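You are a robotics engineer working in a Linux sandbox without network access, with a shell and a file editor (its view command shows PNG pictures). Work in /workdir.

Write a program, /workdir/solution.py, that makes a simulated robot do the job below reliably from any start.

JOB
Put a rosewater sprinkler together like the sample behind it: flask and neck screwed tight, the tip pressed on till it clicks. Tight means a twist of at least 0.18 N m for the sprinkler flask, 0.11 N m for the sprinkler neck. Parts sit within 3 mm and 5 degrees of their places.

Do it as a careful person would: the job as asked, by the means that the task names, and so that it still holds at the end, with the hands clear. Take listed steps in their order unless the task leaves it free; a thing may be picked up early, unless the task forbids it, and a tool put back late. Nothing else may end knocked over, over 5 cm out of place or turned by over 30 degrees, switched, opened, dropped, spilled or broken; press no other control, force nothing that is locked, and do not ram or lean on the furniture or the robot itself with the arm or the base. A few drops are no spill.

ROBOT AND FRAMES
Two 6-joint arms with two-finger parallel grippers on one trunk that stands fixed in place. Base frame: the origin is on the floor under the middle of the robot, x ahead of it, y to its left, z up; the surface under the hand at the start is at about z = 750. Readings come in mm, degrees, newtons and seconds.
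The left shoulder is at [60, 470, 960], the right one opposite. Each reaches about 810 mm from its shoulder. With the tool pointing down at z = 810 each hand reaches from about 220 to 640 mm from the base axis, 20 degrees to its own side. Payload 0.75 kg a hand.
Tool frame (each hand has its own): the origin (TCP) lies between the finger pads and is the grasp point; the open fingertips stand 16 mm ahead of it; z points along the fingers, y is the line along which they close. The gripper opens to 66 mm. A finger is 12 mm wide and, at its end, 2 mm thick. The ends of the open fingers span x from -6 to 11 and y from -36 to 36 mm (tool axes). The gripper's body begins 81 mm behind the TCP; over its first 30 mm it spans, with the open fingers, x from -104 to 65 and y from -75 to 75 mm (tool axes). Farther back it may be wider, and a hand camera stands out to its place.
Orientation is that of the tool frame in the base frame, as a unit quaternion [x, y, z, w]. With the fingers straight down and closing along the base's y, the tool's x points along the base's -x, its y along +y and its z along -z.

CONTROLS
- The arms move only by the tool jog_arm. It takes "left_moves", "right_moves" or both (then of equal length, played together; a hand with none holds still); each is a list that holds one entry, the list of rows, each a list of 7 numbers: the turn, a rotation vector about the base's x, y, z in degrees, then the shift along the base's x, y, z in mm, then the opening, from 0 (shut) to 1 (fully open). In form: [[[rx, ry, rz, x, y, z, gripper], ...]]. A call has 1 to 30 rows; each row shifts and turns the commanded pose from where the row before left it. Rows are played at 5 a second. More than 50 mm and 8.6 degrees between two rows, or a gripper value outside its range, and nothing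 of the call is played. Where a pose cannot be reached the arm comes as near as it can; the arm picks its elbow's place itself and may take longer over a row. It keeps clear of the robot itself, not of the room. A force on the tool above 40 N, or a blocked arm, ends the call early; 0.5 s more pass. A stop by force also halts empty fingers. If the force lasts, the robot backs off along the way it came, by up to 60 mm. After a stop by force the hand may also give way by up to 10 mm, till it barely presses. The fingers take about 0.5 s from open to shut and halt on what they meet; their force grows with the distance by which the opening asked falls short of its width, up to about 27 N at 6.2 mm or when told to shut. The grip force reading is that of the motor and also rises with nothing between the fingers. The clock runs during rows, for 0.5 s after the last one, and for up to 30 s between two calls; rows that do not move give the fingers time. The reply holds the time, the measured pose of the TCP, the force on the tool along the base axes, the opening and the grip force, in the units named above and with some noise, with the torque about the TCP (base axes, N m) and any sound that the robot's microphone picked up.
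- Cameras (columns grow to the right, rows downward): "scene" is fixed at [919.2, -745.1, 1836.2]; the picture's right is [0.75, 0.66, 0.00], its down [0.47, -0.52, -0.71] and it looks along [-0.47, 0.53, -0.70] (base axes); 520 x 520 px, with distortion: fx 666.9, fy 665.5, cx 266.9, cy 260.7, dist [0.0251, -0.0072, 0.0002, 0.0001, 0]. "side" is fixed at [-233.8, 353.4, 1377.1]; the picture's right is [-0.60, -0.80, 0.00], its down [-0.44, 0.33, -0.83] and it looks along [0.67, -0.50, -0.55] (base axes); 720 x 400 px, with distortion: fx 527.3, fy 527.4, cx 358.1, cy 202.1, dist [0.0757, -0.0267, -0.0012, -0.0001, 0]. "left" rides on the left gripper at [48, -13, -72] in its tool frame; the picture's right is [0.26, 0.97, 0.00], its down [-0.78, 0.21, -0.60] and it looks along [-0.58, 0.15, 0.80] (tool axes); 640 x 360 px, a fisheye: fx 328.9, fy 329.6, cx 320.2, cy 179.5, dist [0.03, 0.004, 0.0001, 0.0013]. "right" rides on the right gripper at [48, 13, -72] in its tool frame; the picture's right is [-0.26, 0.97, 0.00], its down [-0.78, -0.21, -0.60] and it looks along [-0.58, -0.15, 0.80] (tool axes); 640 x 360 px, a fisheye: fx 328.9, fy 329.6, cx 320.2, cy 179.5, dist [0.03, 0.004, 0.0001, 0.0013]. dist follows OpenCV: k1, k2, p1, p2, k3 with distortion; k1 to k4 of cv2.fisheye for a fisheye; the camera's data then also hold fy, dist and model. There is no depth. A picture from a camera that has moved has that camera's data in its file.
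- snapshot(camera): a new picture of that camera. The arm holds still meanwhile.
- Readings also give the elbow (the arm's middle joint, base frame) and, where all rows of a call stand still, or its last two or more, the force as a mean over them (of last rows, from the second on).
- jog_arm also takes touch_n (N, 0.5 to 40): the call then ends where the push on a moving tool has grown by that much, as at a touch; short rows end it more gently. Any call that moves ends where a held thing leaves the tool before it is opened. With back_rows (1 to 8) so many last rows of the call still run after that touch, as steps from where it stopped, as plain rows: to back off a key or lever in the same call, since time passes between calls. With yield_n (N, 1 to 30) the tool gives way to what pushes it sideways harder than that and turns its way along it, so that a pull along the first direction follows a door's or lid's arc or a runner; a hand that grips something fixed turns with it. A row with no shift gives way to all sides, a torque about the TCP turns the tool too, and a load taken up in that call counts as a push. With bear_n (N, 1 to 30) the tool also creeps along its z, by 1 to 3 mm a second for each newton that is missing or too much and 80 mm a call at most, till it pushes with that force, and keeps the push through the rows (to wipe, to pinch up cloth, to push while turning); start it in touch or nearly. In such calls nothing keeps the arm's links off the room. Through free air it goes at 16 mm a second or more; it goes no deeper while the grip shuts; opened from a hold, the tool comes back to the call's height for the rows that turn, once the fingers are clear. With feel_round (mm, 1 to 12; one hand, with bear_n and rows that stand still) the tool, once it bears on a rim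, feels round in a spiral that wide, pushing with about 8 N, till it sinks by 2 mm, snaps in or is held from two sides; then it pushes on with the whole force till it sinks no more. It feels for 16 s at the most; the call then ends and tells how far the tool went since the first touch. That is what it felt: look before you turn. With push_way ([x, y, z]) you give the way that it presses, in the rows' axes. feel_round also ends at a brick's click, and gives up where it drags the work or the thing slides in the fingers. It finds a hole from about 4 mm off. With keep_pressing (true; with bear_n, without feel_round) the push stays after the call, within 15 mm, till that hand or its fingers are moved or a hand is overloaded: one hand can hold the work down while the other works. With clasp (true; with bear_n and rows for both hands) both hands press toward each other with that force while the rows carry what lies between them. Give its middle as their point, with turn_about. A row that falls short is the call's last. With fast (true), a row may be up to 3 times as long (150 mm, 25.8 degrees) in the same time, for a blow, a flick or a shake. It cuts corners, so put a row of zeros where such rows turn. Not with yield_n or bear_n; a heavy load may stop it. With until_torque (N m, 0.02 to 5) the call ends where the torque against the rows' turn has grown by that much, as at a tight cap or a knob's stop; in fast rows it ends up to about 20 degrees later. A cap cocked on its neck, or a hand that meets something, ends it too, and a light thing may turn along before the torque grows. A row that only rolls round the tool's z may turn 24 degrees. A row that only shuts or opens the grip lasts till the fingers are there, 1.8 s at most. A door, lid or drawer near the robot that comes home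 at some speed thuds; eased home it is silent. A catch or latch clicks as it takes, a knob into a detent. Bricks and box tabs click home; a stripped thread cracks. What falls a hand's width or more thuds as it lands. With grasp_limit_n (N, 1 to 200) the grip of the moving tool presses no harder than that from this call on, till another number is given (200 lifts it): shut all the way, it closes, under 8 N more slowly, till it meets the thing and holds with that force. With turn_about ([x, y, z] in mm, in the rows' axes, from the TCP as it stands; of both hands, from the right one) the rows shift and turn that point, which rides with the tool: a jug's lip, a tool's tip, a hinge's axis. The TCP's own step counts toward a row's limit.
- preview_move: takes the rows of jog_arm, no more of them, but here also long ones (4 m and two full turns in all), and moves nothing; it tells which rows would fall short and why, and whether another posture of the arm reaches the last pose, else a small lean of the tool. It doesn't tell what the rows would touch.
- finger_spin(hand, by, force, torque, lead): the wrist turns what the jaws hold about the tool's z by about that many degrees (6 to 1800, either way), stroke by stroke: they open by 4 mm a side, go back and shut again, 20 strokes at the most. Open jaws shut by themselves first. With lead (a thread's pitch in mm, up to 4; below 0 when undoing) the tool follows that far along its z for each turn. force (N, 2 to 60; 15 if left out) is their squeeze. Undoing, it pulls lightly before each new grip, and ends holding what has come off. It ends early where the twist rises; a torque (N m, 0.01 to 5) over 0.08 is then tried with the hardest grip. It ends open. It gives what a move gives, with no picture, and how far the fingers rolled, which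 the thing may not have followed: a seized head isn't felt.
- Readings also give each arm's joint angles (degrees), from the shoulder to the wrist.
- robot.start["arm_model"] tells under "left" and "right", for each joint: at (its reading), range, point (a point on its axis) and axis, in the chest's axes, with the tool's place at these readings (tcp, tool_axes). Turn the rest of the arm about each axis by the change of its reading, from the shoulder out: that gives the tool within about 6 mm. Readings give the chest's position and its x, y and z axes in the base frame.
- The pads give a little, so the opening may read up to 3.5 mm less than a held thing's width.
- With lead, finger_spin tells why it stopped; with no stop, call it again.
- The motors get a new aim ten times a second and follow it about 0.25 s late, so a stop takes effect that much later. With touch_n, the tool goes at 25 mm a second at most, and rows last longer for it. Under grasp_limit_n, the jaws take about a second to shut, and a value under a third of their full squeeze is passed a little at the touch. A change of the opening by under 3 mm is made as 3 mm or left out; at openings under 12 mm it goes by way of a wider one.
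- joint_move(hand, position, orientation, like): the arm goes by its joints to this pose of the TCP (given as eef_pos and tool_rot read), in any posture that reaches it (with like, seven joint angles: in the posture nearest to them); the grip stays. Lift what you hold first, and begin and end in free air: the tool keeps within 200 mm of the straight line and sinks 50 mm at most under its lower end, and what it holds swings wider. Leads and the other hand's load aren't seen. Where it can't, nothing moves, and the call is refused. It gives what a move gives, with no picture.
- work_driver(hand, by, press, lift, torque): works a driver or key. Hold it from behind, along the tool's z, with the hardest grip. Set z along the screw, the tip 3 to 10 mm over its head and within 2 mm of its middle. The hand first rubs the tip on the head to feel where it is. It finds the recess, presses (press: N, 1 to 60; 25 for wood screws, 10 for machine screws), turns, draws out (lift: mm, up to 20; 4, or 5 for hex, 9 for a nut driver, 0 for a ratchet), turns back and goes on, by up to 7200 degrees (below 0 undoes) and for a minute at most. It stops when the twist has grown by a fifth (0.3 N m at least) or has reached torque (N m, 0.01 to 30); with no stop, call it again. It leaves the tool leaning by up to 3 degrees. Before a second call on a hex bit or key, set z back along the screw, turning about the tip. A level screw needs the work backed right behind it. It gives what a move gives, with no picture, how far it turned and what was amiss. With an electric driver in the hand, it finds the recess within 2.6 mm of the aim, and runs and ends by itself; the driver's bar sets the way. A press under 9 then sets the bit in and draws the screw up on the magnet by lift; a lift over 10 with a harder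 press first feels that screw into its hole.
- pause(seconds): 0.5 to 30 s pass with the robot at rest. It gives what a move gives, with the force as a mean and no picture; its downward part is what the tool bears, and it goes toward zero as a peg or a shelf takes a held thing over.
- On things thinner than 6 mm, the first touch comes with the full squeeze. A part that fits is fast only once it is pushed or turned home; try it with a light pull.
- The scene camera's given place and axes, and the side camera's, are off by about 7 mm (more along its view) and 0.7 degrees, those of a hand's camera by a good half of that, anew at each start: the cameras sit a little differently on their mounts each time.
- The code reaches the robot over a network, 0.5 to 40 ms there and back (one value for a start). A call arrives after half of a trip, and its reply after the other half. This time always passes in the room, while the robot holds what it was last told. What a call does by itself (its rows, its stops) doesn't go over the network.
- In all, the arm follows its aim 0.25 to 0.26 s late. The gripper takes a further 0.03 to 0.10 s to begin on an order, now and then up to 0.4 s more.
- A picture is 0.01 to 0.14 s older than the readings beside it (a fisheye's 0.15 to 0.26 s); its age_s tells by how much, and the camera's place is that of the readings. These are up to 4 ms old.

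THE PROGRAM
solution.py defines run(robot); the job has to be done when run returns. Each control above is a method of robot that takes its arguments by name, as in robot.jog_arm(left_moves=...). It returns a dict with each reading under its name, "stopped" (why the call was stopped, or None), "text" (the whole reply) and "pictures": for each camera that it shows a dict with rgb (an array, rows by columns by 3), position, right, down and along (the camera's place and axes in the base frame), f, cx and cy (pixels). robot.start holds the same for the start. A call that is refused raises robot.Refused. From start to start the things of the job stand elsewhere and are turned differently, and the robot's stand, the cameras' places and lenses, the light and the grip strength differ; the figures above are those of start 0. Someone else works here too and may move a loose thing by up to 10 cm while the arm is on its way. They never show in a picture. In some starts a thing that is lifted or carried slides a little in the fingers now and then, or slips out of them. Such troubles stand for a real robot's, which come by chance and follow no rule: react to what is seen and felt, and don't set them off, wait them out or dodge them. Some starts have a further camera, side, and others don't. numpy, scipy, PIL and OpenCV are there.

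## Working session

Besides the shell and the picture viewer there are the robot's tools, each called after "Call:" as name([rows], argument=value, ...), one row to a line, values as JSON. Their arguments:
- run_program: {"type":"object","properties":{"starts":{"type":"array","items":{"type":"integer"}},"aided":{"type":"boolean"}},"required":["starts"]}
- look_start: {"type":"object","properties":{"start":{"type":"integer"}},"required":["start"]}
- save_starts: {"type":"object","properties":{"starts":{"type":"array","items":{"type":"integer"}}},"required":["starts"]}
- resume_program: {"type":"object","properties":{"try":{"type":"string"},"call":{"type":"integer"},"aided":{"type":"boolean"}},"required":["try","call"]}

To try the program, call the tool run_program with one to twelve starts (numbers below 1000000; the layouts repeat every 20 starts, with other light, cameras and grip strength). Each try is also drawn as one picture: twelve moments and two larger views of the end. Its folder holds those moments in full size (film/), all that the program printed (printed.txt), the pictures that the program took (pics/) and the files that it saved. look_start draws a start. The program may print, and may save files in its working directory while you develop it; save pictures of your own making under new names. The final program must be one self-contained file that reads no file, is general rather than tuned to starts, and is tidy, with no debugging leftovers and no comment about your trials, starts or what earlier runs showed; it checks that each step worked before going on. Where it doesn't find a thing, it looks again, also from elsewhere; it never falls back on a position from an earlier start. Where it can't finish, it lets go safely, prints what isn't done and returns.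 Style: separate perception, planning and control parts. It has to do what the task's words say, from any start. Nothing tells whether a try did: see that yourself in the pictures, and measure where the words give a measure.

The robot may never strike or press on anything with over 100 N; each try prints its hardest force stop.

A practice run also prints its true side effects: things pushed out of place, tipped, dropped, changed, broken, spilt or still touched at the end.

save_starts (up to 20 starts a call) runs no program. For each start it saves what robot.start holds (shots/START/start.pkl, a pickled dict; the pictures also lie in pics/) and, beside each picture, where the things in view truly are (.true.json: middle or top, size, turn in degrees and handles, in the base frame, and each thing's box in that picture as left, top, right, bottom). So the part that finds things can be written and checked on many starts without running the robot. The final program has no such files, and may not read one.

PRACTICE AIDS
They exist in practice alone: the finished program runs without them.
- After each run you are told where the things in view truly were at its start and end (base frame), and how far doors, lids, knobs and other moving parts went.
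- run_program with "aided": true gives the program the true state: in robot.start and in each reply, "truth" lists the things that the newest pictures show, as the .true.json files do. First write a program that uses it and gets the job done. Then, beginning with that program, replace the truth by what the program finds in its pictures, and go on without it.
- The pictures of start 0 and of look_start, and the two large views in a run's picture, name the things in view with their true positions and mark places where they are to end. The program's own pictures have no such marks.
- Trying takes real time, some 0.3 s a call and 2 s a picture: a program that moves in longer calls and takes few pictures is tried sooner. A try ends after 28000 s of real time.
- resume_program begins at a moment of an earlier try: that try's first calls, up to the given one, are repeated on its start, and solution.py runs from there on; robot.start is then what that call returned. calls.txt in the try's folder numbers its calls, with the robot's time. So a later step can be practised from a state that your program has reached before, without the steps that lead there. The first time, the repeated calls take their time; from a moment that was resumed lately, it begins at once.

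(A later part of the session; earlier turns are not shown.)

```bash
cd /workdir && sed -n 1200,1650p solution.py
```

```text
        return np.mean(scores) / (1 + (sunk / 5) ** 2), frame


# ======================================================================== planning

def tool_axes(heading, tilt=0.0, roll=0.0):
    """The tool pointing down, then leaning so that it points toward the heading, then rolled about its own z."""
    return turn(UP * heading) @ turn([0, -tilt, 0]) @ np.diag([-1.0, 1.0, -1.0]) @ turn(UP * roll)


def grasp_pose(grip, frame, axes):
    """The tool's pose, with these axes, for a grip on a part that has this frame."""
    return pose(outward(frame, grip.height * UP) - axes @ grip.seat, axes)


def holding_pose(hold, bottom, axes):
    """The tool's pose, with about these axes, in which a part held so stands upright with its bottom at a point."""
    axes = rotation_onto(axes @ hold[:3, 2], UP) @ axes
    return pose(bottom - axes @ hold[:3, 3], axes)


def backed_off(tool, distance):
    """A pose moved as nearly upward as it can be without its fingers moving across their gap."""
    return shifted(tool, distance * unit(UP - tool[2, 1] * tool[:3, 1]))


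def footing(part, hold):
    """The frame (tool axes) of the ground on which a part, held so, can be set most upright without the gripper touching it."""
    shape, axis = SHAPES[part], hold[:3, 2]
    for lean in np.arange(0, angle_between(axis, -UP) + 1, 2.0):
        level = pose(rotation=rotation_onto(UP, turn(unit(np.cross(axis, -UP)) * lean) @ axis))
        points = inward(level, outward(hold, shape.rings))
        ground = level @ pose([*points.mean((0, 1))[:2], points[..., 2].min()])
        level_fingers = abs(ground[1, 2]) < 0.25 and angle_between(ground[:3, 2], -UP) < 50
        if level_fingers and Gripper.lowest(Gripper.BODY, inverse(ground)) > Board.felt_z + 9:
            break
    return ground


def approach_gap(grip):
    return min(OPENING, grip.width + 24)


# A part in the fingers: its shape, and its pose in the tool's axes.
Load = namedtuple("Load", "shape hold")


class Gripper:
    """Boxes (low corner, high corner) around a gripper, in its tool's axes."""
    BODY = np.array([[[30, -35, -111], [70, 35, -62]], [[-104, -75, -140], [65, 75, -81]],
                     [[-55, -55, -240], [55, 55, -140]]], float)
    FINGER = np.array([[[-7, 0, 0], [12, 9, 17]], [[-14, 0, -20], [16, 18, 0]],
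                       [[-23, 0, -45], [22, 32, -20]], [[-32, 0, -81], [30, 42, -45]]], float)
    FINGERTIP = np.array([6.0, 0.0, 16.5])

    @classmethod
    def fingers(cls, gap):
        one = cls.FINGER + [0, gap / 2, 0]
        return np.concatenate([one, np.sort(one * [1, -1, 1], axis=1)])

    @classmethod
    def front(cls, tool, gap, load):
        """The fingers and their load, if any, each as boxes with the pose of their axes."""
        return [(cls.fingers(gap), tool), *([(load.shape.boxes, tool @ load.hold)] if load else [])]

    @classmethod
    def reach_down(cls, tool, gap, load):
        """The height of the lowest point of the fingers and their load."""
        return min(cls.lowest(*piece) for piece in cls.front(tool, gap, load))

    @staticmethod
    def distance(boxes, tool, points):
        """From the nearest point to the nearest box; below zero by how deep it lies inside."""
        if not len(points):
            return np.inf
        beyond = np.abs(inward(tool, points)[:, None] - boxes.mean(1)) - (boxes[:, 1] - boxes[:, 0]) / 2
        return float((np.linalg.norm(np.maximum(beyond, 0), axis=2) + np.minimum(beyond.max(2), 0)).min())

    @staticmethod
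    def lowest(boxes, tool):
        return float(tool[2, 3] + np.minimum(boxes[:, 0] * tool[2, :3], boxes[:, 1] * tool[2, :3]).sum(1).min())


Gripper.SKIN = np.vstack([low + np.array(list(product(np.linspace(0, 1, count), repeat=3))) * (high - low)
                          for boxes, count in ((Gripper.BODY, 5), (Gripper.fingers(OPENING), 3)) for low, high in boxes])


class Room:
    """What a hand has to keep clear of: the known things, and whatever may stand around the work area."""
    FENCE_DISTANCE, FENCE_HEIGHT = 68.0, 215.0
    FENCE_WAYS = np.array([turn(UP * angle)[:2, 0] for angle in range(-100, 101, 10)]).T
    SAFE = 1.0

    def __init__(self, belief, area, hands):
        self.points = {name: outward(belief.pose(name), body.shape.skin)
                       for name, body in belief.bodies.items() if belief.carrier(name) in (None, *hands)}
        self.points.update({hand: outward(belief.pose(hand), Gripper.SKIN) for hand in hands})
        self.fence = (area @ self.FENCE_WAYS).max(0) + self.FENCE_DISTANCE if len(area) else np.inf

    def clearance(self, tool, gap, load=None, touching=()):
        """The fingers and their load may come close to the things that they are to touch; the rest may not."""
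        front = Gripper.front(tool, gap, load)
        others = np.vstack([points for name, points in self.points.items() if name not in touching])
        lowest = min(Gripper.lowest(*piece) for piece in [(Gripper.BODY, tool), *([] if touching else front)])
        return min((outward(tool, Gripper.SKIN)[:, ::2] - [TRUNK_FRONT, TRUNK_TOP]).max(1).min(),
                   Gripper.distance(Gripper.BODY, tool, np.vstack(list(self.points.values()))),
                   *(Gripper.distance(*piece, others) for piece in front),
                   lowest - TABLE_Z - Board.felt_z)

    def risk(self, tool):
        """Zero for a gripper well within the fence around the work area or well over it; grows as it goes beyond."""
        points = outward(tool, Gripper.SKIN)
        beyond = np.minimum((points[:, :2] @ self.FENCE_WAYS - self.fence).max(1), TABLE_Z + self.FENCE_HEIGHT - points[:, 2])
        return max(0.0, beyond.max() + 15) / 12

    def greatest_risk(self, point):
        """The risk that may be run to work at a point: a little more than an upright gripper runs there."""
        return 3.0 + max(0.0, (point[:2] @ self.FENCE_WAYS - self.fence).max() + 75) / 12


class Planner:
    """Chooses places, grips, views and ways. Poses are true ones; postures are joint angles as they will read."""
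    UPRIGHT_REACH = 548.0
    EASY_ELBOW = 58.0
    TILTS = (0, 12, *(side * tilt for tilt in (20, 28, 36, 44, 52, 62, 75, 90, 105, 120, 135, 150, 165) for side in (1, -1)))
    LEAST_CLEARANCE = 6.0
    OVERVIEWS = ((400, 150, 0, 30), (420, 0, 10, 30), (380, 290, 0, 15), (540, 120, 20, 20), (300, 60, 0, 30))
    CLOSE_VIEWS = ((320, 15, 35), (290, 0, -35), (260, 25, 0))
    NEAR_VIEWS = ((15, (70, 40)), (15, (0, 20, -20)), (15, (-70, -40)), (-15, (0, 60, -60)))

    def __init__(self, belief):
        self.belief = belief
        self.area, self.table_edge = np.zeros((0, 2)), np.inf

    def mark_area(self):
        """The table is sure to be there between the places where the boards and the foot have stood."""
        belief = self.belief
        rim = [belief.position("foot")[:2] + SHAPES["foot"].radius * turn(UP * a)[:2, 0] for a in range(0, 360, 30)]
        corners = [outward(belief.pose(name), np.c_[SHAPES[name].corners, np.zeros(4)])[:, :2] for name in BOARDS]
        self.area = cv2.convexHull(np.vstack([self.area, rim, *corners]).astype(np.float32))[:, 0]

    def room(self, *hands):
        """The room as it stands, with these hands in it."""
        return Room(self.belief, self.area, hands)

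    def heading(self, hand, point):
        return bearing(point - self.belief.chains[hand].shoulder)

    def reach(self, hand, point):
        return np.linalg.norm((point - self.belief.chains[hand].shoulder)[..., :2], axis=-1)

    def nearer_hand(self, point):
        return min(HANDS, key=lambda hand: self.reach(hand, point))

    # ---------------------------------------------------------------- postures

    def _guess(self, hand, goal):
        """A rough posture for a pose: the arm turned toward the wrist, and the wrist turned as the pose has it."""
        chain = self.belief.chains[hand]
        joints = np.array([self.heading(hand, goal[:3, 3] - 200 * goal[:3, 2]), 25, 75, 0, 0, 0.0])
        straight = chain.forward(joints)[:3, :3]
        first, bend, last = Rotation.from_matrix(straight.T @ goal[:3, :3]).as_euler("ZYZ", degrees=True)
        return joints + [0, 0, 0, -first, bend, -last]

    def posture(self, hand, goal, seed=None, spare=1.0):
        """The posture for a pose, or None where the arm would be stretched, at a limit or near a singular place."""
        chain = self.belief.chains[hand]
        joints = chain.solve(goal, self._guess(hand, goal) if seed is None else seed)
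        if joints is None:
            return None
        joints = joints - self.belief.joint_error(hand, joints - self.belief.joint_error(hand, joints))
        low = np.maximum(chain.limits[:, 0] + 3, [-175, -175, 24 + 14 * spare, -165, 8 + 12 * spare, -175])
        high = np.minimum(chain.limits[:, 1] - 3, [175, 175, 175, 165, 175, 175])
        return joints if (joints > low).all() and (joints < high).all() else None

    def pose_at(self, hand, joints):
        return self.belief.chains[hand].forward(joints + self.belief.joint_error(hand, joints))

    def line(self, hand, joints, goal, step):
        """Postures along the straight way from a posture to a pose, or None."""
        path = [joints]
        for tool in between(self.pose_at(hand, joints), goal, step, 5):
            path.append(self.posture(hand, tool, path[-1], spare=0.0))
            if path[-1] is None:
                return None
        return path[1:]

    def level_way(self, hand, goal, gap, load):
        """Postures, close together, that lead toward a pose low over the boards, as far as there is room to pass and to rise."""
        start, room, path = self.belief.pose(hand), self.room(OTHER[hand]), [self.belief.joints[hand]]
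        start = shifted(start, max(0.0, TABLE_Z + Board.felt_z + 12 - Gripper.reach_down(start, gap, load)) * UP)
        riskiest = max(room.SAFE, room.risk(start), room.risk(goal)) + 0.1
        for tool in between(start, pose([*goal[:2, 3], start[2, 3]], goal[:3, :3]), 6, 5):
            joints = self.posture(hand, tool, path[-1], spare=0.7)
            clear = room.clearance(tool, gap, load) > 9 and room.clearance(shifted(tool, 30 * UP), gap, load) > 20
            if joints is None or not clear or room.risk(tool) > riskiest or np.linalg.norm((goal - tool)[:2, 3]) < 55:
                break
            path.append(joints)
        return path[1:]

    def above(self, hand, tool, height):
        """The pose at a height straight over another, leaning outward as far as it takes to reach there."""
        across = turn(UP * self.heading(hand, tool[:3, 3]))[:, 1]
        for lean in range(0, 41, 5):
            top = pose([*tool[:2, 3], height], turn(-lean * across) @ tool[:3, :3])
            if self.posture(hand, top, spare=0.7) is not None:
                break
        return top

    def _raised(self, hand, joints, height):
        tool = self.pose_at(hand, joints)
        return [] if tool[2, 3] > height - 5 else self.line(hand, joints, self.above(hand, tool, height), 22)

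    def route(self, hand, goal, gap, load=None):
        """Postures that lead up, across (in a swing, or else straight) and down to a pose, just high enough to stay clear."""
        start, end, room = self.belief.joints[hand], self.posture(hand, goal, spare=0.5), self.room(OTHER[hand])
        if end is None:
            return None
        heights = [self.pose_at(hand, joints)[2, 3] for joints in (start, end)]
        for swing, height in product((True, False), np.arange(min(heights), 1140, 20)):
            up, down = self._raised(hand, start, height), self._raised(hand, end, height)
            if up is None or down is None:
                continue
            first, last = ([start, *up][-1], [end, *down][-1])
            count = int(np.abs((last - first) * [1, 1, 1, 0.7, 0.7, 0.4]).sum() / 4) + 3
            across = np.linspace(first, last, count)[1:] if swing else self.line(hand, first, self.pose_at(hand, last), 25)
            if across is None:
                continue
            tools = [self.pose_at(hand, joints) for joints in (first, *across)]
            risks = np.array([room.risk(tool) for tool in tools])
            valley = np.maximum(np.minimum.accumulate(risks), np.minimum.accumulate(risks[::-1])[::-1])
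            if (risks <= np.maximum(valley + 0.1, room.SAFE)).all() and min(room.clearance(tool, gap, load) for tool in tools) > 14:
                return [*up, *across, *[end, *down][-2::-1]]
        return None

    # ---------------------------------------------------------------- grips

    def _strain(self, hand, tool, rise, room, gap, touching):
        """The cost of working at a pose and of coming straight down to it from so much higher; endless if it can't be."""
        risk = room.risk(tool)
        joints = self.posture(hand, tool) if risk < room.greatest_risk(tool[:3, 3]) else None
        if joints is None or self.posture(hand, backed_off(tool, rise), joints) is None:
            return np.inf
        clearance = min(room.clearance(backed_off(tool, share * rise), gap, None, touching) for share in (0, 0.5, 1))
        if clearance < self.LEAST_CLEARANCE:
            return np.inf
        return (max(0.0, 18 - clearance) / 5 + risk + max(0.0, self.EASY_ELBOW - joints[2]) / 12
                + abs(joints[3]) / 60 + abs(joints[5]) / 120 + 3 * abs(tool[2, 1]))

    @staticmethod
    def _best_axes(heading, tilt, judge):
        """The cost and the axes of the cheapest of the tool's poses that a judge makes of axes all around a heading, or None."""
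        best = None
        for offset in sorted(range(-160, 181, 20), key=abs):
            if best and best[0] < abs(offset) / 150:
                break
            cost, tool = judge(tool_axes(heading + offset, tilt))
            if cost < (best[0] if best else np.inf):
                best = cost, tool[:3, :3]
        return best

    def grasp(self, grip, part, axes):
        """The tool's pose for a grip on a part, raised till the fingertips just touch level ground, or clear a board's edge."""
        tool = grasp_pose(grip, self.belief.pose(part), axes)
        tips = outward(tool, list(product((-5, 9), np.outer((-0.5, 0.5), (grip.width, approach_gap(grip) + 6)).ravel(), (16.5,))))
        ground = self.belief.ground(tips)
        margin = 1.0 if np.ptp(ground) else -0.5
        return shifted(tool, max(0.0, (ground + margin - tips[:, 2]).max()) * UP)

    def taking(self, hand, part, axis, tilt, room):
        """Cost and axes of the best way for a hand to take a part with this tilt against an axis, or None."""
        frame, grip = self.belief.pose(part), PARTS[part].carry
        lean = rotation_onto(UP, axis)
        touching = (*self.belief.stack(part), self.belief.bodies[part].parent or part)

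        def judge(axes):
            tool = self.grasp(grip, part, lean @ axes)
            level = abs(tool[2, 1]) < 0.65 and angle_between(tool[:3, 2], -UP) < 46
            deep = tool[2, 3] < grasp_pose(grip, frame, lean @ axes)[2, 3] + 6
            return self._strain(hand, tool, 30, room, approach_gap(grip), touching) if level and deep else np.inf, tool

        heading = bearing(axis) if angle_between(axis, UP) > 10 else self.heading(hand, frame[:3, 3])
        return self._best_axes(heading, tilt, judge)

    def putting(self, hand, part, hold, bottom, room, again=False):
        """Cost and axes of the best way to set a part, held so, down at a point, or None.

        A part that is to be turned over again has to be taken from the opposite side, so room for that counts as well.
        """
        rise = 25 if part == "foot" else SHAPES[PARTS[part].base].height - PARTS[part].loose + 12
        manner = rise, room, approach_gap(PARTS[part].carry), (part, *self.belief.stack("foot"))

        def judge(axes):
            tool = holding_pose(hold, bottom, axes)
            cost = self._strain(hand, tool, *manner)
            if again and cost < np.inf:
                opposite = holding_pose(hold, bottom, turn(180 * UP) @ axes)
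                cost += min(6.0, *(self._strain(taker, opposite, *manner) for taker in HANDS))
            return cost, tool

        return self._best_axes(self.heading(hand, bottom), np.arctan2(-hold[0, 2], -hold[2, 2]) / DEG, judge)

    def grip(self, part, bottom=None):
        """Cost, hand and axes of the best way to take a part and, if a point is given, to put it down there; or None.

        The fingers close across the part's axis. Just to be moved, the tip may also be taken like a ball.
        """
        best = self._grip_across(part, self.belief.pose(part)[:3, 2], bottom)
        return self._grip_across(part, UP, None) if best is None and bottom is None and part == "tip" else best

    def _grip_across(self, part, axis, bottom):
        belief, room, best, lean = self.belief, self.room(), None, angle_between(axis, UP)
        for tilt, hand in product(self.TILTS, HANDS):
            cost = abs(tilt) / (7 if bottom is None else 20) + (0.7 if tilt and PARTS[part].thread else 0.0)
            if (best and best[0] < cost) or abs(abs(tilt) - lean) > 46 or belief.held(hand):
                continue
            if bottom is not None and (abs(tilt) > 90 or self.reach(hand, bottom) > 595 + 205 * np.sin(abs(tilt) * DEG)):
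                continue
            taking = self.taking(hand, part, axis, tilt, room)
            if taking and bottom is not None:
                hold = inverse(grasp_pose(PARTS[part].carry, np.eye(4), tool_axes(0, tilt)))
                putting = self.putting(hand, part, hold, bottom, room)
                taking = putting and (taking[0] + putting[0], taking[1])
            if taking and (best is None or cost + taking[0] < best[0]):
                best = cost + taking[0], hand, taking[1]
        return best

    # ---------------------------------------------------------------- places

    def driver(self, point):
        """The hand that can best stand upright over a point to screw there, or None."""
        hand = self.nearer_hand(point)
        return hand if self.reach(hand, point) < self.UPRIGHT_REACH + 12 else None

    def _stray_distance(self, spots):
        """How far some spots are from the nearest stray part."""
        distance = np.full(spots.shape[:-1], np.inf)
        for name, share in product(self.belief.strays(), (0.15, 0.5, 0.85)):
            point = outward(self.belief.pose(name), share * SHAPES[name].height * UP)
            distance = np.minimum(distance, np.linalg.norm((spots - point)[..., :2], axis=-1) - SHAPES[name].radius)
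        return distance

    def _leeway(self, spots):
        """How far a foot at these spots is from the boards and from stray parts."""
        gaps = [np.maximum(np.abs(inward(self.belief.pose(name), spots)[..., :2]) - SHAPES[name].half, 0) for name in BOARDS]
        return np.minimum(np.linalg.norm(gaps, axis=-1).min(0), self._stray_distance(spots)) - SHAPES["foot"].radius

    def _slide_lengths(self, start, spots):
        """The lengths of the foot's straight ways to some spots; endless where something is in the way."""
        leeway = self._leeway(np.linspace(start, spots, 16))
        return np.where(leeway.min(0) >= min(8.0, leeway[0, 0] - 0.5), np.linalg.norm(spots - start, axis=1), np.inf)

    def _table_spots(self, step):
        """The foot's place and a grid of spots, and how far each lies within the known part of the table."""
        low, high = np.minimum(self.area.min(0), [self.table_edge + 10, np.inf]), self.area.max(0)
        table = cv2.convexHull(np.float32([*self.area, low, [low[0], high[1]]]))
        spots = np.vstack([self.belief.position("foot"), spots_between(low, high, step)])
        return spots, np.array([cv2.pointPolygonTest(table, (float(x), float(y)), True) for x, y, _ in spots])

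    def spare_place(self, hand, part):
        """A free spot of the table, and the tool's axes, for setting a held part down as upright as may be; or None."""
        belief, room, best = self.belief, self.room(), (np.inf, None)
        hold = belief.relative(part, hand)
        ground = footing(part, hold)
        spots, inside = self._table_spots(15.0)
        free = self._leeway(spots) + SHAPES["foot"].radius - approach_gap(PARTS[part].carry) / 2
        cost = (np.linalg.norm(spots - belief.position(part), axis=1) / 300
                + np.maximum(50 - inside, 0) / 12 + np.maximum(25 - free, 0) / 5)
        for name in set(belief.bodies) - {*BOARDS, part}:
            distance = np.linalg.norm((spots - belief.position(name))[:, :2], axis=1)
            cost += np.maximum((165 if name == "sample" else 120) - distance, 0) / 12
        cost[(inside < 10) | (free < 8) | (self.reach(hand, spots) > 700)] = np.inf
        for index in np.argsort(cost)[:100]:
            if cost[index] + 1 >= best[0]:
                break
            putting = self.putting(hand, part, ground, spots[index], room, again=angle_between(hold[:3, 2], ground[:3, 2]) > 10)
            if putting and cost[index] + putting[0] < best[0]:
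                best = cost[index] + putting[0], (spots[index], putting[1])
        return best[1]

    def slide(self):
        """The foot's way, as two points, to the best free spot where a hand can screw; None if there is no such spot."""
        belief, start = self.belief, self.belief.position("foot")
        spots, inside = self._table_spots(6.0)
        free, reaches = self._leeway(spots), [self.reach(hand, spots) for hand in HANDS]
        near, far = np.min(reaches, axis=0), np.max(reaches, axis=0)
        cost = (np.maximum(near - 515, 0) / 20 + np.maximum(far - 600, 0) / 50 + np.maximum(25 - free, 0) / 10
                + np.maximum(45 - inside, 0) / 12 + np.maximum(125 - self._stray_distance(spots), 0) / 12)
        cost[1:] += 1.0
        for name in set(belief.bodies) - {*BOARDS, *belief.stack("foot")}:
            distance = np.linalg.norm((spots - belief.position(name))[:, :2], axis=1)
            cost += np.where(distance < (165 if name == "sample" else 55), np.inf, np.maximum(125 - distance, 0) / 40)
        fits = (near < self.UPRIGHT_REACH) & (far < 700) & (inside > 20) & (free > 10) & np.isfinite(cost)
        if not fits.any():
            return None
        bends = np.vstack([start, spots[(inside > 0) & (free > 8) & (free < 30)][::7]])
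        lengths = self._slide_lengths(start, bends)[:, None] + [self._slide_lengths(bend, spots[fits]) for bend in bends]
        lengths[1:] += 30
        total = cost[fits] + lengths / 300
        bend, site = np.unravel_index(total.argmin(), total.shape)
        return [bends[bend], spots[fits][site]] if np.isfinite(total.min()) else None

    # ---------------------------------------------------------------- views

    def view(self, hand, point, distance, tilt=0.0, offset=0.0, sight=22.0):
        """The tool's pose from which its camera has a point so many degrees off the way that the fingers point."""
        axes = tool_axes(self.heading(hand, point) + offset, tilt)
        line = axes @ [-np.sin(sight * DEG), 0, np.cos(sight * DEG)]
        return pose(point - distance * line - axes @ self.belief.mounts[hand][:3, 3], axes)

    def _free(self, hand, views, room):
        """Those of some poses that a hand can get to and that are well clear of everything."""
        return (tool for tool in views if room.risk(tool) <= room.SAFE and room.clearance(tool, OPENING) > 35
                and self.posture(hand, tool) is not None and self.route(hand, tool, OPENING))

    def overviews(self, hand):
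        """Poses high over the table from which a hand sees its side of it, the most telling ones first."""
        side = 1 if hand == "left" else -1
        views = [self.view(hand, np.array([x, y * side, TABLE_Z]), 400, tilt, offset * side)
                 for x, y, tilt, offset in self.OVERVIEWS]
        return list(self._free(hand, views, self.room(OTHER[hand])))

    def close_views(self, hand, point):
        """Poses from which a hand sees the things around a point from unlike sides."""
        room, views = self.room(OTHER[hand]), []
        for distance, tilt, offset in self.CLOSE_VIEWS:
            tools = (self.view(hand, point, distance + more, tilt, offset) for more in range(0, 101, 25))
            views += islice(self._free(hand, tools, room), 1)
        return views

    def near_views(self, hand, part):
        """Poses from which a hand sees one part from unlike sides, each as near as there is room for."""
        room, views, height = self.room(OTHER[hand]), [], SHAPES[part].height
        middle = outward(self.belief.pose(part), height / 2 * UP)
        for tilt, offsets in self.NEAR_VIEWS:
            tools = (self.view(hand, middle, distance, tilt, offset)
                     for distance in np.arange(120 + height, 360, 18) for offset in offsets)
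            views += islice(self._free(hand, tools, room), 1)
        return views

    def lookout(self, hand, point):
        """A pose from which a hand watches the other one work at a point, across that one's own view; or None."""
        worker, views = self.belief.pose(OTHER[hand]), []
        for distance, tilt, offset in product((220, 260, 300, 340), (34, 26, 18, 10), range(-45, 46, 15)):
            tool = self.view(hand, point, distance, tilt, offset, sight=36.0)
            alike = abs(unit(tool[:2, 0]) @ unit(worker[:2, 0]))
            hidden = behind_trunk(outward(tool, self.belief.mounts[hand][:3, 3]), self.belief.position("foot") + 10 * UP)
            views.append((distance / 80 - tilt / 16 + abs(offset) / 90 + 2 * alike ** 2 + 0.7 * hidden, tool))
        return next(self._free(hand, (tool for _, tool in sorted(views, key=lambda view: view[0])), self.room(OTHER[hand])), None)
```

```bash
cd /workdir && sed -n 1650,1990p solution.py
```

```text
# ======================================================================== control: one arm

class Arm:
    """Drives one arm to true poses, making up for the sag and the dead bands of its soft joints."""
    DEAD_BAND = np.array([0.13, 0.8, 0.38, 0.12, 0.19, 0.1])
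    FINEST = np.array([0.04, 0.06, 0.06, 0.08, 0.08, 0.1])
    STIFFNESS = np.array([1.5, 3.5, 3.5, 0.5, 1.2, 0.3])
    WRIST_FRICTION = 0.04
    LARGEST_MISS = 3.0

    def __init__(self, hand, robot, eyes, planner):
        self.hand, self.robot, self.eyes, self.planner = hand, robot, eyes, planner
        self.belief, self.chain = eyes.belief, eyes.belief.chains[hand]
        side = 1 if hand == "left" else -1
        self.home = pose([250, 300 * side, 1080], tool_axes(-40 * side))
        self.command, self.command_known = read_pose(eyes.reading, hand), False
        self.sag = np.array([0.0, -1.0, -0.3, 0.0, 0.0, 0.0])
        self.opening, self.grip = min(1.0, self.read("finger_gap") / OPENING), None

    def read(self, name):
        return self.eyes.reading[self.hand + "_" + name]

    @property
    def joints(self):
        return self.belief.joints[self.hand]

    @property
    def tool(self):
        return self.belief.pose(self.hand)

    def jump(self, command):
        """Goes to a pose by the joints, after which the commanded pose is known exactly."""
        like = self.chain.to_reading(self.joints)
        try:
            reply = self.robot.joint_move(hand=self.hand, position=command[:3, 3].tolist(), like=like,
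                                          orientation=Rotation.from_matrix(command[:3, :3]).as_quat().tolist())
        except self.robot.Refused:
            return
        self.eyes.note(reply)
        self.command, self.command_known = command, not reply["stopped"]

    def recover_command(self):
        """After a stop the commanded pose is known only roughly; this, in free air, makes it exact again."""
        if not self.command_known:
            self.jump(self.command)

    def _play(self, commands, rest=0, **options):
        """Plays commanded poses as rows, then so many rows that stand still. Returns why it was stopped, if it was."""
        commands = [*commands, *[[self.command, *commands][-1]] * rest]
        for first in range(0, len(commands), 30):
            batch = [self.command, *commands[first:first + 30]]
            rows = [[*difference(b, a).tolist(), self.opening] for a, b in zip(batch, batch[1:])]
            reply = self.robot.jog_arm(**{self.hand + "_moves": [rows]}, **options)
            self.eyes.note(reply)
            self.command = batch[-1]
            if reply["stopped"]:
                self.command, self.command_known = read_pose(reply, self.hand), False
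                return reply["stopped"]
        return None

    def _follow(self, path, push=0.0, free=True, rest=0):
        if path is None:
            raise Setback(f"the {self.hand} hand finds no way")
        path = np.array(path)
        steps = np.diff([self.joints, *path], axis=0)
        bend = self.chain.forward_rates(path[-1])[1][5] / DEG / 1000 * -push / self.STIFFNESS
        ways = np.where(np.abs(bend) > 0.05, np.sign(bend), np.clip(steps * len(path) / self.FINEST, -1, 1))
        aims = [self.command, *(self.chain.forward(aim) for aim in path + self.sag + bend + ways * self.DEAD_BAND)]
        stopped = self._play([command for a, b in zip(aims, aims[1:]) for command in between(a, b, 45, 8)], rest)
        miss = (path[-1] - self.joints) * (free and self.command_known)
        if stopped or np.abs(miss[:3]).max() > self.LARGEST_MISS:
            self.grip = None
            raise Setback(f"the {self.hand} arm was stopped: {stopped or 'something holds it back'}")
        gain = 0.8 if np.abs(steps[:, :5].sum(0)).max() > 4 else 0.35
        self.sag = np.clip(self.sag + gain * np.abs(ways[-1]) * miss, -4, 4)

    def go(self, goal, step=12.0, **manner):
        """Goes straight to a pose; push (N) adds a downward force, and free tells that nothing is being touched."""
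        self._follow(self.planner.line(self.hand, self.joints, goal, step), **manner)

    def travel(self, goal, load=None):
        """Goes to a pose over whatever is in the way and comes to rest there."""
        self._follow(self.planner.route(self.hand, goal, self.read("finger_gap"), load), rest=2)
        self.recover_command()

    def carry_low(self, goal, load):
        """Brings a load toward a pose slowly and at its present height, so that it would not fall or roll far if it slipped."""
        path = self.planner.level_way(self.hand, goal, self.read("finger_gap"), load)
        if len(path) > 3:
            self._follow(path, rest=1)

    def settle(self, goal, leeway, tolerance=0.6, tries=4):
        """Corrects until the tool is at a pose, or up to so much above or below it."""
        for _ in range(tries):
            miss = difference(goal, self.tool)
            if np.linalg.norm(miss[3:5]) < tolerance and abs(miss[5]) < leeway and np.abs(miss[:2]).max() < tolerance:
                return
            self.go(shifted(goal, -miss[5] * UP) if 0 < miss[5] < leeway else goal, step=2.0)

    def press(self, force, start=None):
        """Bears down with about this force where the tool stands, or straight under a start; zero takes the force off."""
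        goal = self.tool if start is None else shifted(start, (self.tool - start)[2, 3] * UP)
        self.go(goal, push=force, free=False, rest=1)

    def roll(self, angle, step=20.0, rest=0, **options):
        """Turns the tool about its own z. Returns why it was stopped, if it was."""
        count = int(abs(angle) / step) + 1
        return self._play([self.command @ pose(rotation=turn(UP * angle * k / count)) for k in range(1, count + 1)],
                          rest, **options)

    def twist(self, readings):
        """The mean twist that the tool exerts about its z, less the wrist's own friction."""
        torques = [self.read("torque")]
        while len(torques) < readings:
            self._play([], rest=1)
            torques.append(self.read("torque"))
        return -np.mean(torques, axis=0) @ self.tool[:3, 2] - self.WRIST_FRICTION

    def set_gap(self, gap):
        self.opening = float(min(1.0, gap / OPENING))
        self._play([], rest=4)

    def shut(self, grip):
        self.grip = grip
        self.set_gap(0)

    def holds_something(self):
        return self.opening == 0 and self.read("finger_gap") > 5

    def holds_properly(self):
        """Whether the fingers hold a part as they took it, with no mishap since."""
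        return self.holds_something() and self.grip is not None and -4.5 < self.read("finger_gap") - self.grip.width < 1.5


# ======================================================================== control: the job

class Assembler:
    """Carries out the steps of the job and checks each of them."""
    ON_TABLE = (0.02, 0.02, 0.01, 2.0, 2.0, 0.1)
    ON_STUD = (0.7, 0.7, 0.01, 0.4, 0.4, 1.5)
    IN_HAND = (1.5, 1.5, 0.01, 0.8, 0.8, 0.7)
    NUDGED = (0, 0, 0, 1.5, 1.5, 0)
    RELIEF = {"neck": 6.0, "flask": 5.2, "bead": 0.0, "foot": 4.0}
    TOUCH, TOUCHING_LAG = 1.5, 5.0
    SPIRAL = [0.55 * k ** 0.5 * turn(UP * 137.5 * k)[:, 0] for k in range(16)]
    STROKE_START, STROKE_END = 160.0, -150.0
    FREE_TURN = 1050.0
    MOST_SETBACKS, MOST_REPEATS = 16, 5

    def __init__(self, robot):
        self.eyes = Eyes(robot)
        self.belief = self.eyes.belief
        self.planner = Planner(self.belief)
        self.arms = {hand: Arm(hand, robot, self.eyes, self.planner) for hand in HANDS}
        self.to_do = list(PARTS)[1:]
        self.turned = dict.fromkeys(PARTS, 0.0)

    def load(self, hand):
        part = self.belief.held(hand)
        return Load(SHAPES[part], self.belief.relative(part, hand)) if part else None

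    def park(self, hand):
        arm = self.arms[hand]
        if np.linalg.norm((arm.tool - arm.home)[:3, 3]) > 40:
            arm.travel(arm.home, self.load(hand))

    def use(self, hand):
        """The arm of a hand, with the other one out of its way."""
        self.park(OTHER[hand])
        return self.arms[hand]

    def height(self, part):
        return self.belief.relative(part, PARTS[part].base)[2, 3]

    def destination(self, part):
        return outward(self.belief.pose(PARTS[part].base), PARTS[part].loose * UP)

    def lean(self, part):
        return angle_between(self.belief.pose(part)[:3, 2], UP)

    def top(self, point, radius):
        """The height of the highest thing that stands so near to a point."""
        points = np.vstack([[*point[:2], TABLE_Z], *self.planner.room().points.values()])
        return points[np.linalg.norm((points - point)[:, :2], axis=1) < radius, 2].max()

    # ---------------------------------------------------------------- looking

    def see(self, cameras, *needed):
        """Looks through these cameras and makes sure that the needed things are still where they were."""
        eyes = self.eyes
        eyes.moved.clear()
        pictures = eyes.look(cameras)
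        for name in needed:
            if any(name in self.belief.stack(mover) for mover in eyes.moved):
                raise Setback(f"the {name} has been moved")
            if eyes.gone(name, pictures) and not self.belief.carrier(name):
                raise Setback(f"the {name} is not where it was")

    def survey(self, suspects):
        """Finds the things from above, then learns the errors of both arms and cameras from nearer views.

        Parts that are lost, lie about or are suspect are then sought one by one.
        """
        eyes, belief, pictures = self.eyes, self.belief, []
        for views in (slice(2), slice(2, None)):
            for hand in HANDS:
                arm = self.use(hand)
                for view in self.planner.overviews(hand)[views]:
                    if views.stop or eyes.missing - {"sample"}:
                        pictures += self.look_from(arm, [view])
            eyes.missing |= {name for name in (*BOARDS, "foot")
                             if not any(eyes.shows(picture, part) for picture, part in product(pictures, belief.stack(name)))}
        if eyes.missing - {"sample"}:
            raise Setback("not found: " + ", ".join(eyes.missing))
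        self.planner.mark_area()
        for hand, board in zip(HANDS[::-1], BOARDS[::-1]):
            middle = (2 * belief.position(board) + belief.position("foot")) / 3
            pictures += self.look_from(self.use(hand), self.planner.close_views(hand, middle))
        for part in self.to_do:
            if not belief.carrier(part) and eyes.unconfirmed(part, pictures):
                belief.bodies.pop(part, None)
        if not eyes.moved:
            eyes.refit(pictures)
        if self.planner.table_edge == np.inf:
            self.planner.table_edge = eyes.table_edge(self.planner.area[:, 0].min())
        for part in self.to_do:
            if part in (*belief.strays(), *suspects) and part in belief.bodies and not belief.carrier(part):
                self.examine(part, belief.pose(part))
            if part not in belief.bodies and not any(self.examine(part, rough) for rough in eyes.glimpse(part, pictures)):
                raise Setback(f"the {part} is not found")
        eyes.first_survey = eyes.first_survey or (belief.copy(), pictures)

    def look_from(self, arm, views):
        pictures = []
        for view in views:
            arm.travel(view, self.load(arm.hand))
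            pictures += self.eyes.look([arm.hand])
        return pictures

    def examine(self, part, rough):
        """Looks from near by at the place where a part seems to be. Returns whether it is there."""
        self.belief.put(part, None, rough, self.eyes.ASTRAY)
        arm = self.use(self.planner.nearer_hand(rough[:3, 3]))
        pictures = self.look_from(arm, self.planner.near_views(arm.hand, part))
        del self.belief.bodies[part]
        return bool(pictures) and self.eyes.pin_down(part, rough, pictures)

    # ---------------------------------------------------------------- taking

    def check_hold(self, arm, part):
        if not arm.holds_properly():
            raise Setback(f"the {arm.hand} hand has no proper grip on the {part}")

    def hover(self, arm, part, grip, axes):
        """Goes with open fingers to just over a part, stopping to look before it sinks among its neighbours."""
        def over(height):
            return self.planner.above(arm.hand, backed_off(self.planner.grasp(grip, part, axes), 30), height)
        arm.set_gap(approach_gap(grip))
        grasp = self.planner.grasp(grip, part, axes)[:3, 3]
        lowest = max(self.top(grasp, 35) + 35, grasp[2] + 45)
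        highest = max(lowest, self.top(grasp, 130) + 35)
        arm.travel(over(highest))
        self.see([arm.hand], part)
        for height in np.linspace(highest, lowest, round((highest - lowest) / 30) + 1)[1:]:
            arm.go(over(height), rest=2)
            self.see([arm.hand], part)

    def close_in(self, arm, part, grip, axes):
        """Comes down around a part, looking on the way, and shuts the fingers on it."""
        for rise in (22, 7):
            arm.go(backed_off(self.planner.grasp(grip, part, axes), rise), rest=2)
            self.see([arm.hand], part)
        arm.settle(self.planner.grasp(grip, part, axes), 1.2)
        arm.shut(grip)
        self.check_hold(arm, part)

    def grasp(self, part, bottom):
        """Shuts a free hand on a part, in a way that lets it bring the part to a point if one is given. Returns the arm."""
        choice = self.planner.grip(part, bottom)
        if choice is None:
            raise Setback(f"no grip for the {part} is in reach")
        _, hand, axes = choice
        arm = self.use(hand)
        self.hover(arm, part, PARTS[part].carry, axes)
        self.close_in(arm, part, PARTS[part].carry, axes)
        return arm

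    def take(self, part, bottom=None):
        """Lifts a part off its peg or the ground. Returns the arm."""
        belief = self.belief
        arm = self.grasp(part, bottom)
        sigma = self.IN_HAND if belief.bodies[part].parent else np.multiply(self.IN_HAND, 2.5)
        belief.hand_over(part, arm.hand, sigma)
        self.turned[part] = 0.0
        self.see([arm.hand])
        start = arm.tool
        arm.go(shifted(start, 20 * UP), step=3, free=False)
        arm.go(shifted(start, 34 * UP), step=5, rest=2)
        self.check_hold(arm, part)
        belief.loosen(part, sigma)
        self.see([arm.hand], part)
        return arm

    # ---------------------------------------------------------------- putting

    def putting_axes(self, arm, part, hold, bottom):
        putting = self.planner.putting(arm.hand, part, hold, bottom, self.planner.room())
        if putting is None:
            raise Setback(f"the {part} cannot be put down as it is held")
        return putting[1]

    def rise(self, arm):
        """Goes straight up until the fingers and their load are over what stands beneath them."""
        start, load = arm.tool, self.load(arm.hand)
        climb = self.top(start[:3, 3], 45) + 10 - Gripper.reach_down(start, arm.read("finger_gap"), load)
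        if climb > 0:
            arm.go(shifted(start, min(climb, 12 if load is None else 30) * UP), step=6, free=False)
            arm.go(self.planner.above(arm.hand, arm.tool, start[2, 3] + max(climb, 15)), rest=2)

    def let_go(self, arm):
        arm.press(0)
        arm.set_gap(arm.read("finger_gap") + 26)
        self.rise(arm)

    def set_down(self, arm, part):
        """Sets a held part on a free spot of the table, as upright as may be; with none in reach, it stays in the hand.

        Where it is not sure how the part hangs, the hand sinks until it stands still well above its aim.
        """
        belief, place = self.belief, self.planner.spare_place(arm.hand, part)
        if place is None:
            return

        def over(height):
            landing = holding_pose(footing(part, belief.relative(part, arm.hand)), *place)
            return self.planner.above(arm.hand, landing, landing[2, 3] + height)

        arm.travel(over(45), self.load(arm.hand))
        belief.loosen(part, self.IN_HAND)
        self.see([arm.hand])
```

```bash
cd /workdir && sed -n 1990,2300p solution.py
```

```text
        self.see([arm.hand])
        if arm.holds_properly():
            arm.go(over(10), step=6)
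            arm.go(over(0), step=2, push=self.TOUCH, free=False, rest=1)
        else:
            arm.go(over(42), step=4, rest=2)
            for height in range(38, -100, -4):
                before = arm.tool[2, 3]
                arm.go(over(height), step=2, free=False, rest=1)
                if arm.tool[2, 3] > max(before - 1, over(height)[2, 3] + self.TOUCHING_LAG):
                    break
        belief.put(part, None, shifted(belief.pose(part), (over(0) - arm.tool)[2, 3] * UP), self.eyes.ASTRAY)
        self.let_go(arm)

    def stand_up(self, part):
        """Turns a stray part over, in as many goes as it takes, till it can be brought to its place.

        The tip is nearly round and easily misjudged, so it has to stand upright for that.
        """
        belief, planner = self.belief, self.planner
        for _ in range(self.MOST_REPEATS):
            if part not in belief.strays():
                return
            if (part != "tip" or self.lean(part) < 10) and planner.grip(part, self.destination(part)):
                return
            if not planner.grip(part):
                self.site_foot(crowded=True)
            self.set_down(self.take(part), part)
            if not belief.carrier(part) and not self.examine(part, belief.pose(part)):
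                raise Setback(f"the {part} has not stayed where it was set down")

    def move_foot(self, way):
        """Slides the work, which is too heavy to be lifted at arm's length, over the table; the hand bears most of its weight."""
        belief = self.belief
        handle = next(name for name in self.RELIEF if name in belief.stack("foot"))
        bend, bottom = np.array(way) + belief.position(handle) - belief.position("foot")
        arm = self.grasp(handle, bottom)
        hold = belief.relative(handle, arm.hand)
        goal = holding_pose(hold, bottom, self.putting_axes(arm, handle, hold, bottom))
        belief.hand_over("foot", arm.hand, self.IN_HAND)
        try:
            for stage in (holding_pose(hold, bend, arm.tool[:3, :3]), goal):
                arm.go(stage, step=5, push=-self.RELIEF[handle], free=False, rest=1)
                self.check_hold(arm, handle)
            arm.go(shifted(goal, -UP), step=2, free=False, rest=1)
        finally:
            belief.put("foot", None, pose([*belief.position("foot")[:2], TABLE_Z]), self.ON_TABLE)
        self.let_go(arm)
        self.see([arm.hand], "foot")

    def site_foot(self, crowded=False):
        """Brings the foot to where the hands can work on it. Once it bears parts, it is moved only if it has to be."""
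        belief, planner = self.belief, self.planner
        if crowded or len(belief.stack("foot")) == 1 or not planner.driver(belief.position("foot")):
            way = planner.slide()
            if way and np.linalg.norm(way[-1] - belief.position("foot")) > 10:
                self.move_foot(way)
        if not planner.driver(belief.position("foot")):
            raise Setback("the foot is out of reach")

    def watch(self, arm, point):
        """Brings the other hand to where it sees a point from the side. Returns the cameras that see the point."""
        other = self.arms[OTHER[arm.hand]]
        lookout = self.planner.lookout(other.hand, point)
        if lookout is None:
            return [arm.hand]
        other.travel(lookout)
        return [arm.hand, other.hand]

    def put_on(self, arm, part):
        """Lowers a held part over the stud of its base until it rests, aiming a little aside after each miss.

        Returns the cameras that see it there.
        """
        belief, base, rest = self.belief, PARTS[part].base, PARTS[part].loose
        entry, aside = SHAPES[base].height, self.SPIRAL[0]
        allowance, steepest = PARTS[part].play
        axes = self.putting_axes(arm, part, belief.relative(part, arm.hand), belief.position(base) + rest * UP)

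        def over(height):
            return holding_pose(belief.relative(part, arm.hand), outward(belief.pose(base), aside + height * UP), axes)

        def look(loosen=True):
            self.check_hold(arm, part)
            if loosen:
                belief.loosen(part, self.IN_HAND)
                belief.loosen("foot", self.NUDGED)
            self.see(cameras, part, "foot")

        self.park(OTHER[arm.hand])
        arm.carry_low(over(entry), self.load(arm.hand))
        arm.travel(self.planner.above(arm.hand, over(entry), over(entry + 30)[2, 3]), self.load(arm.hand))
        cameras = self.watch(arm, outward(belief.pose(base), entry * UP))
        look()
        for aside in self.SPIRAL:
            arm.go(over(entry + 14), step=5, rest=2)
            look(loosen=False)
            arm.go(over(entry + 7), step=2, rest=2)
            look(loosen=False)
            arm.settle(over(entry + 3.5), 2.2)
            arm.go(over(entry - 4), step=1.5, free=False, rest=1)
            for push in (0, 1.5, 3):
                if self.height(part) > rest + allowance / 3 and (push < 2 or self.height(part) < entry - 3):
                    deepest = rest - 1 if self.height(part) < entry - 3 else self.height(part) - 3
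                    arm.go(over(deepest), step=2, push=push, free=False, rest=1)
            look()
            if self.height(part) < rest + allowance and self.lean(part) < steepest:
                self.seat(part, rest)
                return cameras
            arm.go(shifted(arm.tool, (entry + 16 - self.height(part)) * UP), step=3, free=False, rest=2)
            look()
        raise Setback(f"the {part} does not go onto the {base}")

    def seat(self, part, height):
        self.belief.put(part, PARTS[part].base, pose(height * UP), self.ON_STUD)
        self.belief.loosen("foot", self.NUDGED)

    # ---------------------------------------------------------------- screwing

    def screw(self, part, holder):
        """Turns a part that rests on its thread until it is tight, taking hold anew for each stroke of the wrist."""
        belief, grip = self.belief, PARTS[part].thread.grip
        ready = (holder and holder.hand == self.planner.driver(belief.position("foot"))
                 and angle_between(holder.tool[:3, 2], -UP) < 2.5)
        if ready:
            self.spin(holder, part)
        if holder:
            self.let_go(holder)
            self.see([holder.hand], part)
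        self.site_foot()
        arm = self.use(self.planner.driver(belief.position("foot")))
        heading = self.planner.heading(arm.hand, belief.position("foot"))
        if not ready:
            self.hover(arm, part, grip, tool_axes(heading))
        arm.set_gap(approach_gap(grip))
        for _ in range(8):
            arm.go(shifted(grasp_pose(grip, belief.pose(part), tool_axes(heading + arm.joints[5])), 26 * UP))
            arm.recover_command()
            arm.roll(arm.joints[5] - self.STROKE_START)
            self.close_in(arm, part, grip, tool_axes(heading + self.STROKE_START))
            twist = self.spin(arm, part) and self.tighten(arm, part)
            if twist:
                print(f"The {part} is screwed tight with about {twist:.2f} N m.")
                self.let_go(arm)
                self.seat(part, PARTS[part].home)
                return arm
            arm.press(0)
            arm.set_gap(approach_gap(grip))
            arm.go(shifted(arm.tool, 10 * UP), step=6, free=False)
        raise Setback(f"the {part} does not get tight")

    def spin(self, arm, part):
        """Turns a gripped part quickly along the free length of its thread. Returns whether the wrist can go on to tighten."""
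        start, loose, home = arm.joints[5], PARTS[part].loose, PARTS[part].home
        angle, stopped = min(start - self.STROKE_END, self.FREE_TURN - self.turned[part]), None
        if angle > 10:
            arm.press(4)
            stopped = arm.roll(angle, until_torque=0.1)
            self.turned[part] = self.FREE_TURN if stopped else self.turned[part] + angle
        self.seat(part, loose + (home - loose) * self.turned[part] / self.FREE_TURN)
        return not stopped and arm.joints[5] > self.STROKE_END + 80

    def tighten(self, arm, part):
        """Turns a gripped part in small steps until the twist is well over what is needed or grows no more.

        Returns that twist, or None if the part is not tight yet.
        """
        _, needed, push = PARTS[part].thread
        twist, strains = 0.0, []
        arm.press(push)
        while arm.joints[5] > self.STROKE_END and len(strains) < 14:
            if arm.roll(8.0 if twist < 0.4 * needed else 3.0, rest=2):
                return None
            self.check_hold(arm, part)
            twist = arm.twist(1)
            if twist > 0.5 * needed or len(strains) > 1:
                twist = arm.twist(5)
                strains += [twist] * bool(twist > 0.5 * needed)
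            if twist > 1.3 * needed + 0.03:
                return twist
        twist = np.mean(sorted(strains)[-3:]) if len(strains) > 2 else 0.0
        return twist if twist > needed + 0.03 else None

    # ---------------------------------------------------------------- pressing

    def press_home(self, part, holder):
        """Pushes a gripped part down, harder and harder, until it clicks."""
        arm = holder or self.grasp(part, self.belief.position(part))
        start, clicked = arm.tool, False
        for force in (6, 9, 11, 13, 15, 17):
            arm.press(force, start)
            clicked = any(sound in self.eyes.reading["text"] for sound in ("snap", "click"))
            if clicked or not arm.holds_properly():
                break
        self.seat(part, PARTS[part].home if clicked else PARTS[part].loose)
        self.let_go(arm)
        if not clicked:
            self.belief.hand_over(part, None, self.eyes.ASTRAY)
            raise Setback(f"the {part} does not click")
        print(f"The {part} has clicked home.")

    def press_square(self, part):
        """Presses on a part's top with shut fingers, as it may have clicked in askew. Returns the arm."""
        belief, planner, place = self.belief, self.planner, self.belief.position(part)
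        arm = self.use(planner.nearer_hand(place))
        axes = tool_axes(planner.heading(arm.hand, place))

        def over(height):
            return pose(outward(belief.pose(part), (SHAPES[part].height + height) * UP) - axes @ Gripper.FINGERTIP, axes)

        axes = planner.above(arm.hand, over(0), over(30)[2, 3])[:3, :3]
        arm.travel(over(24))
        self.see([arm.hand], part)
        arm.go(over(10), step=4, rest=2)
        self.see([arm.hand], part)
        arm.set_gap(0)
        arm.settle(over(3), 1.5)
        arm.go(over(0), step=1.5, free=False, rest=1)
        start = arm.tool
        for force in (5, 8, 10, 0):
            arm.press(force, start)
        arm.go(shifted(arm.tool, 12 * UP), step=4, free=False)
        self.let_go(arm)
        return arm

    # ---------------------------------------------------------------- the whole

    def fit(self, part):
        """Brings a part from wherever it is to its place and fastens it."""
        belief, holder, cameras = self.belief, None, []
        if part not in belief.stack("foot"):
            self.site_foot()
            self.stand_up(part)
            if not belief.carrier(part):
                self.take(part, self.destination(part))
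            holder = self.arms[belief.carrier(part)]
            cameras = self.put_on(holder, part)
        if PARTS[part].thread:
            cameras = self.watch(self.screw(part, holder), belief.position(part))
        elif PARTS[part].home < PARTS[part].loose:
            if holder or self.height(part) > PARTS[part].home + 2.5:
                self.press_home(part, holder)
            cameras = self.watch(self.press_square(part), belief.position(part))
        elif holder:
            self.let_go(holder)
        self.see(cameras, part)
        if abs(self.height(part) - PARTS[part].home) > 2.5 or self.lean(part) > 4.5:
            raise Setback(f"the {part} does not sit in its place")

    def withdraw(self):
        """Gets both hands empty and clear of the work."""
        belief = self.belief
        for arm in self.arms.values():
            if not arm.holds_something():
                belief.bodies.pop(belief.held(arm.hand), None)
            elif belief.held(arm.hand) and not arm.holds_properly():
                self.eyes.hold_from_gap(arm.hand)
            if belief.held(arm.hand):
                self.rise(arm)
            else:
                self.let_go(arm)
        for hand in sorted(HANDS, key=lambda hand: (bool(belief.held(hand)), -self.arms[hand].tool[2, 3])):
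            if belief.held(hand):
                self.set_down(self.arms[hand], belief.held(hand))
            self.park(hand)

    def assemble(self):
        """Fits the parts in their order. Whatever goes wrong, it clears the hands and looks at everything anew."""
        setbacks = Counter()
        for arm in self.arms.values():
            arm.jump(arm.home)
        while self.to_do and sum(setbacks.values()) < self.MOST_SETBACKS and self.MOST_REPEATS not in setbacks.values():
            try:
                if setbacks:
                    self.withdraw()
                self.survey(suspects=self.to_do[:1] if max(setbacks.values(), default=0) > 1 else [])
                while self.to_do:
                    self.fit(self.to_do[0])
                    self.to_do.pop(0)
            except Exception as setback:
                print(f"Setback: {setback}.")
                setbacks[str(setback)] += 1

    def finish(self):
        """Ends with the hands empty and clear of the work. Returns whether they are."""
        for _ in range(3):
            try:
                self.withdraw()
            except Exception as setback:
                print(f"Setback while withdrawing: {setback}.")
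                continue
            if not any(arm.holds_something() for arm in self.arms.values()):
                return True
        return False


def run(robot):
    assembler = Assembler(robot)
    assembler.assemble()
    if not assembler.finish():
        print("Not done: the hands are not clear of the work.")
    if assembler.to_do:
        print(f"Not done: the sprinkler lacks its {', '.join(assembler.to_do)}.")
    else:
        print("The sprinkler is put together.")
```

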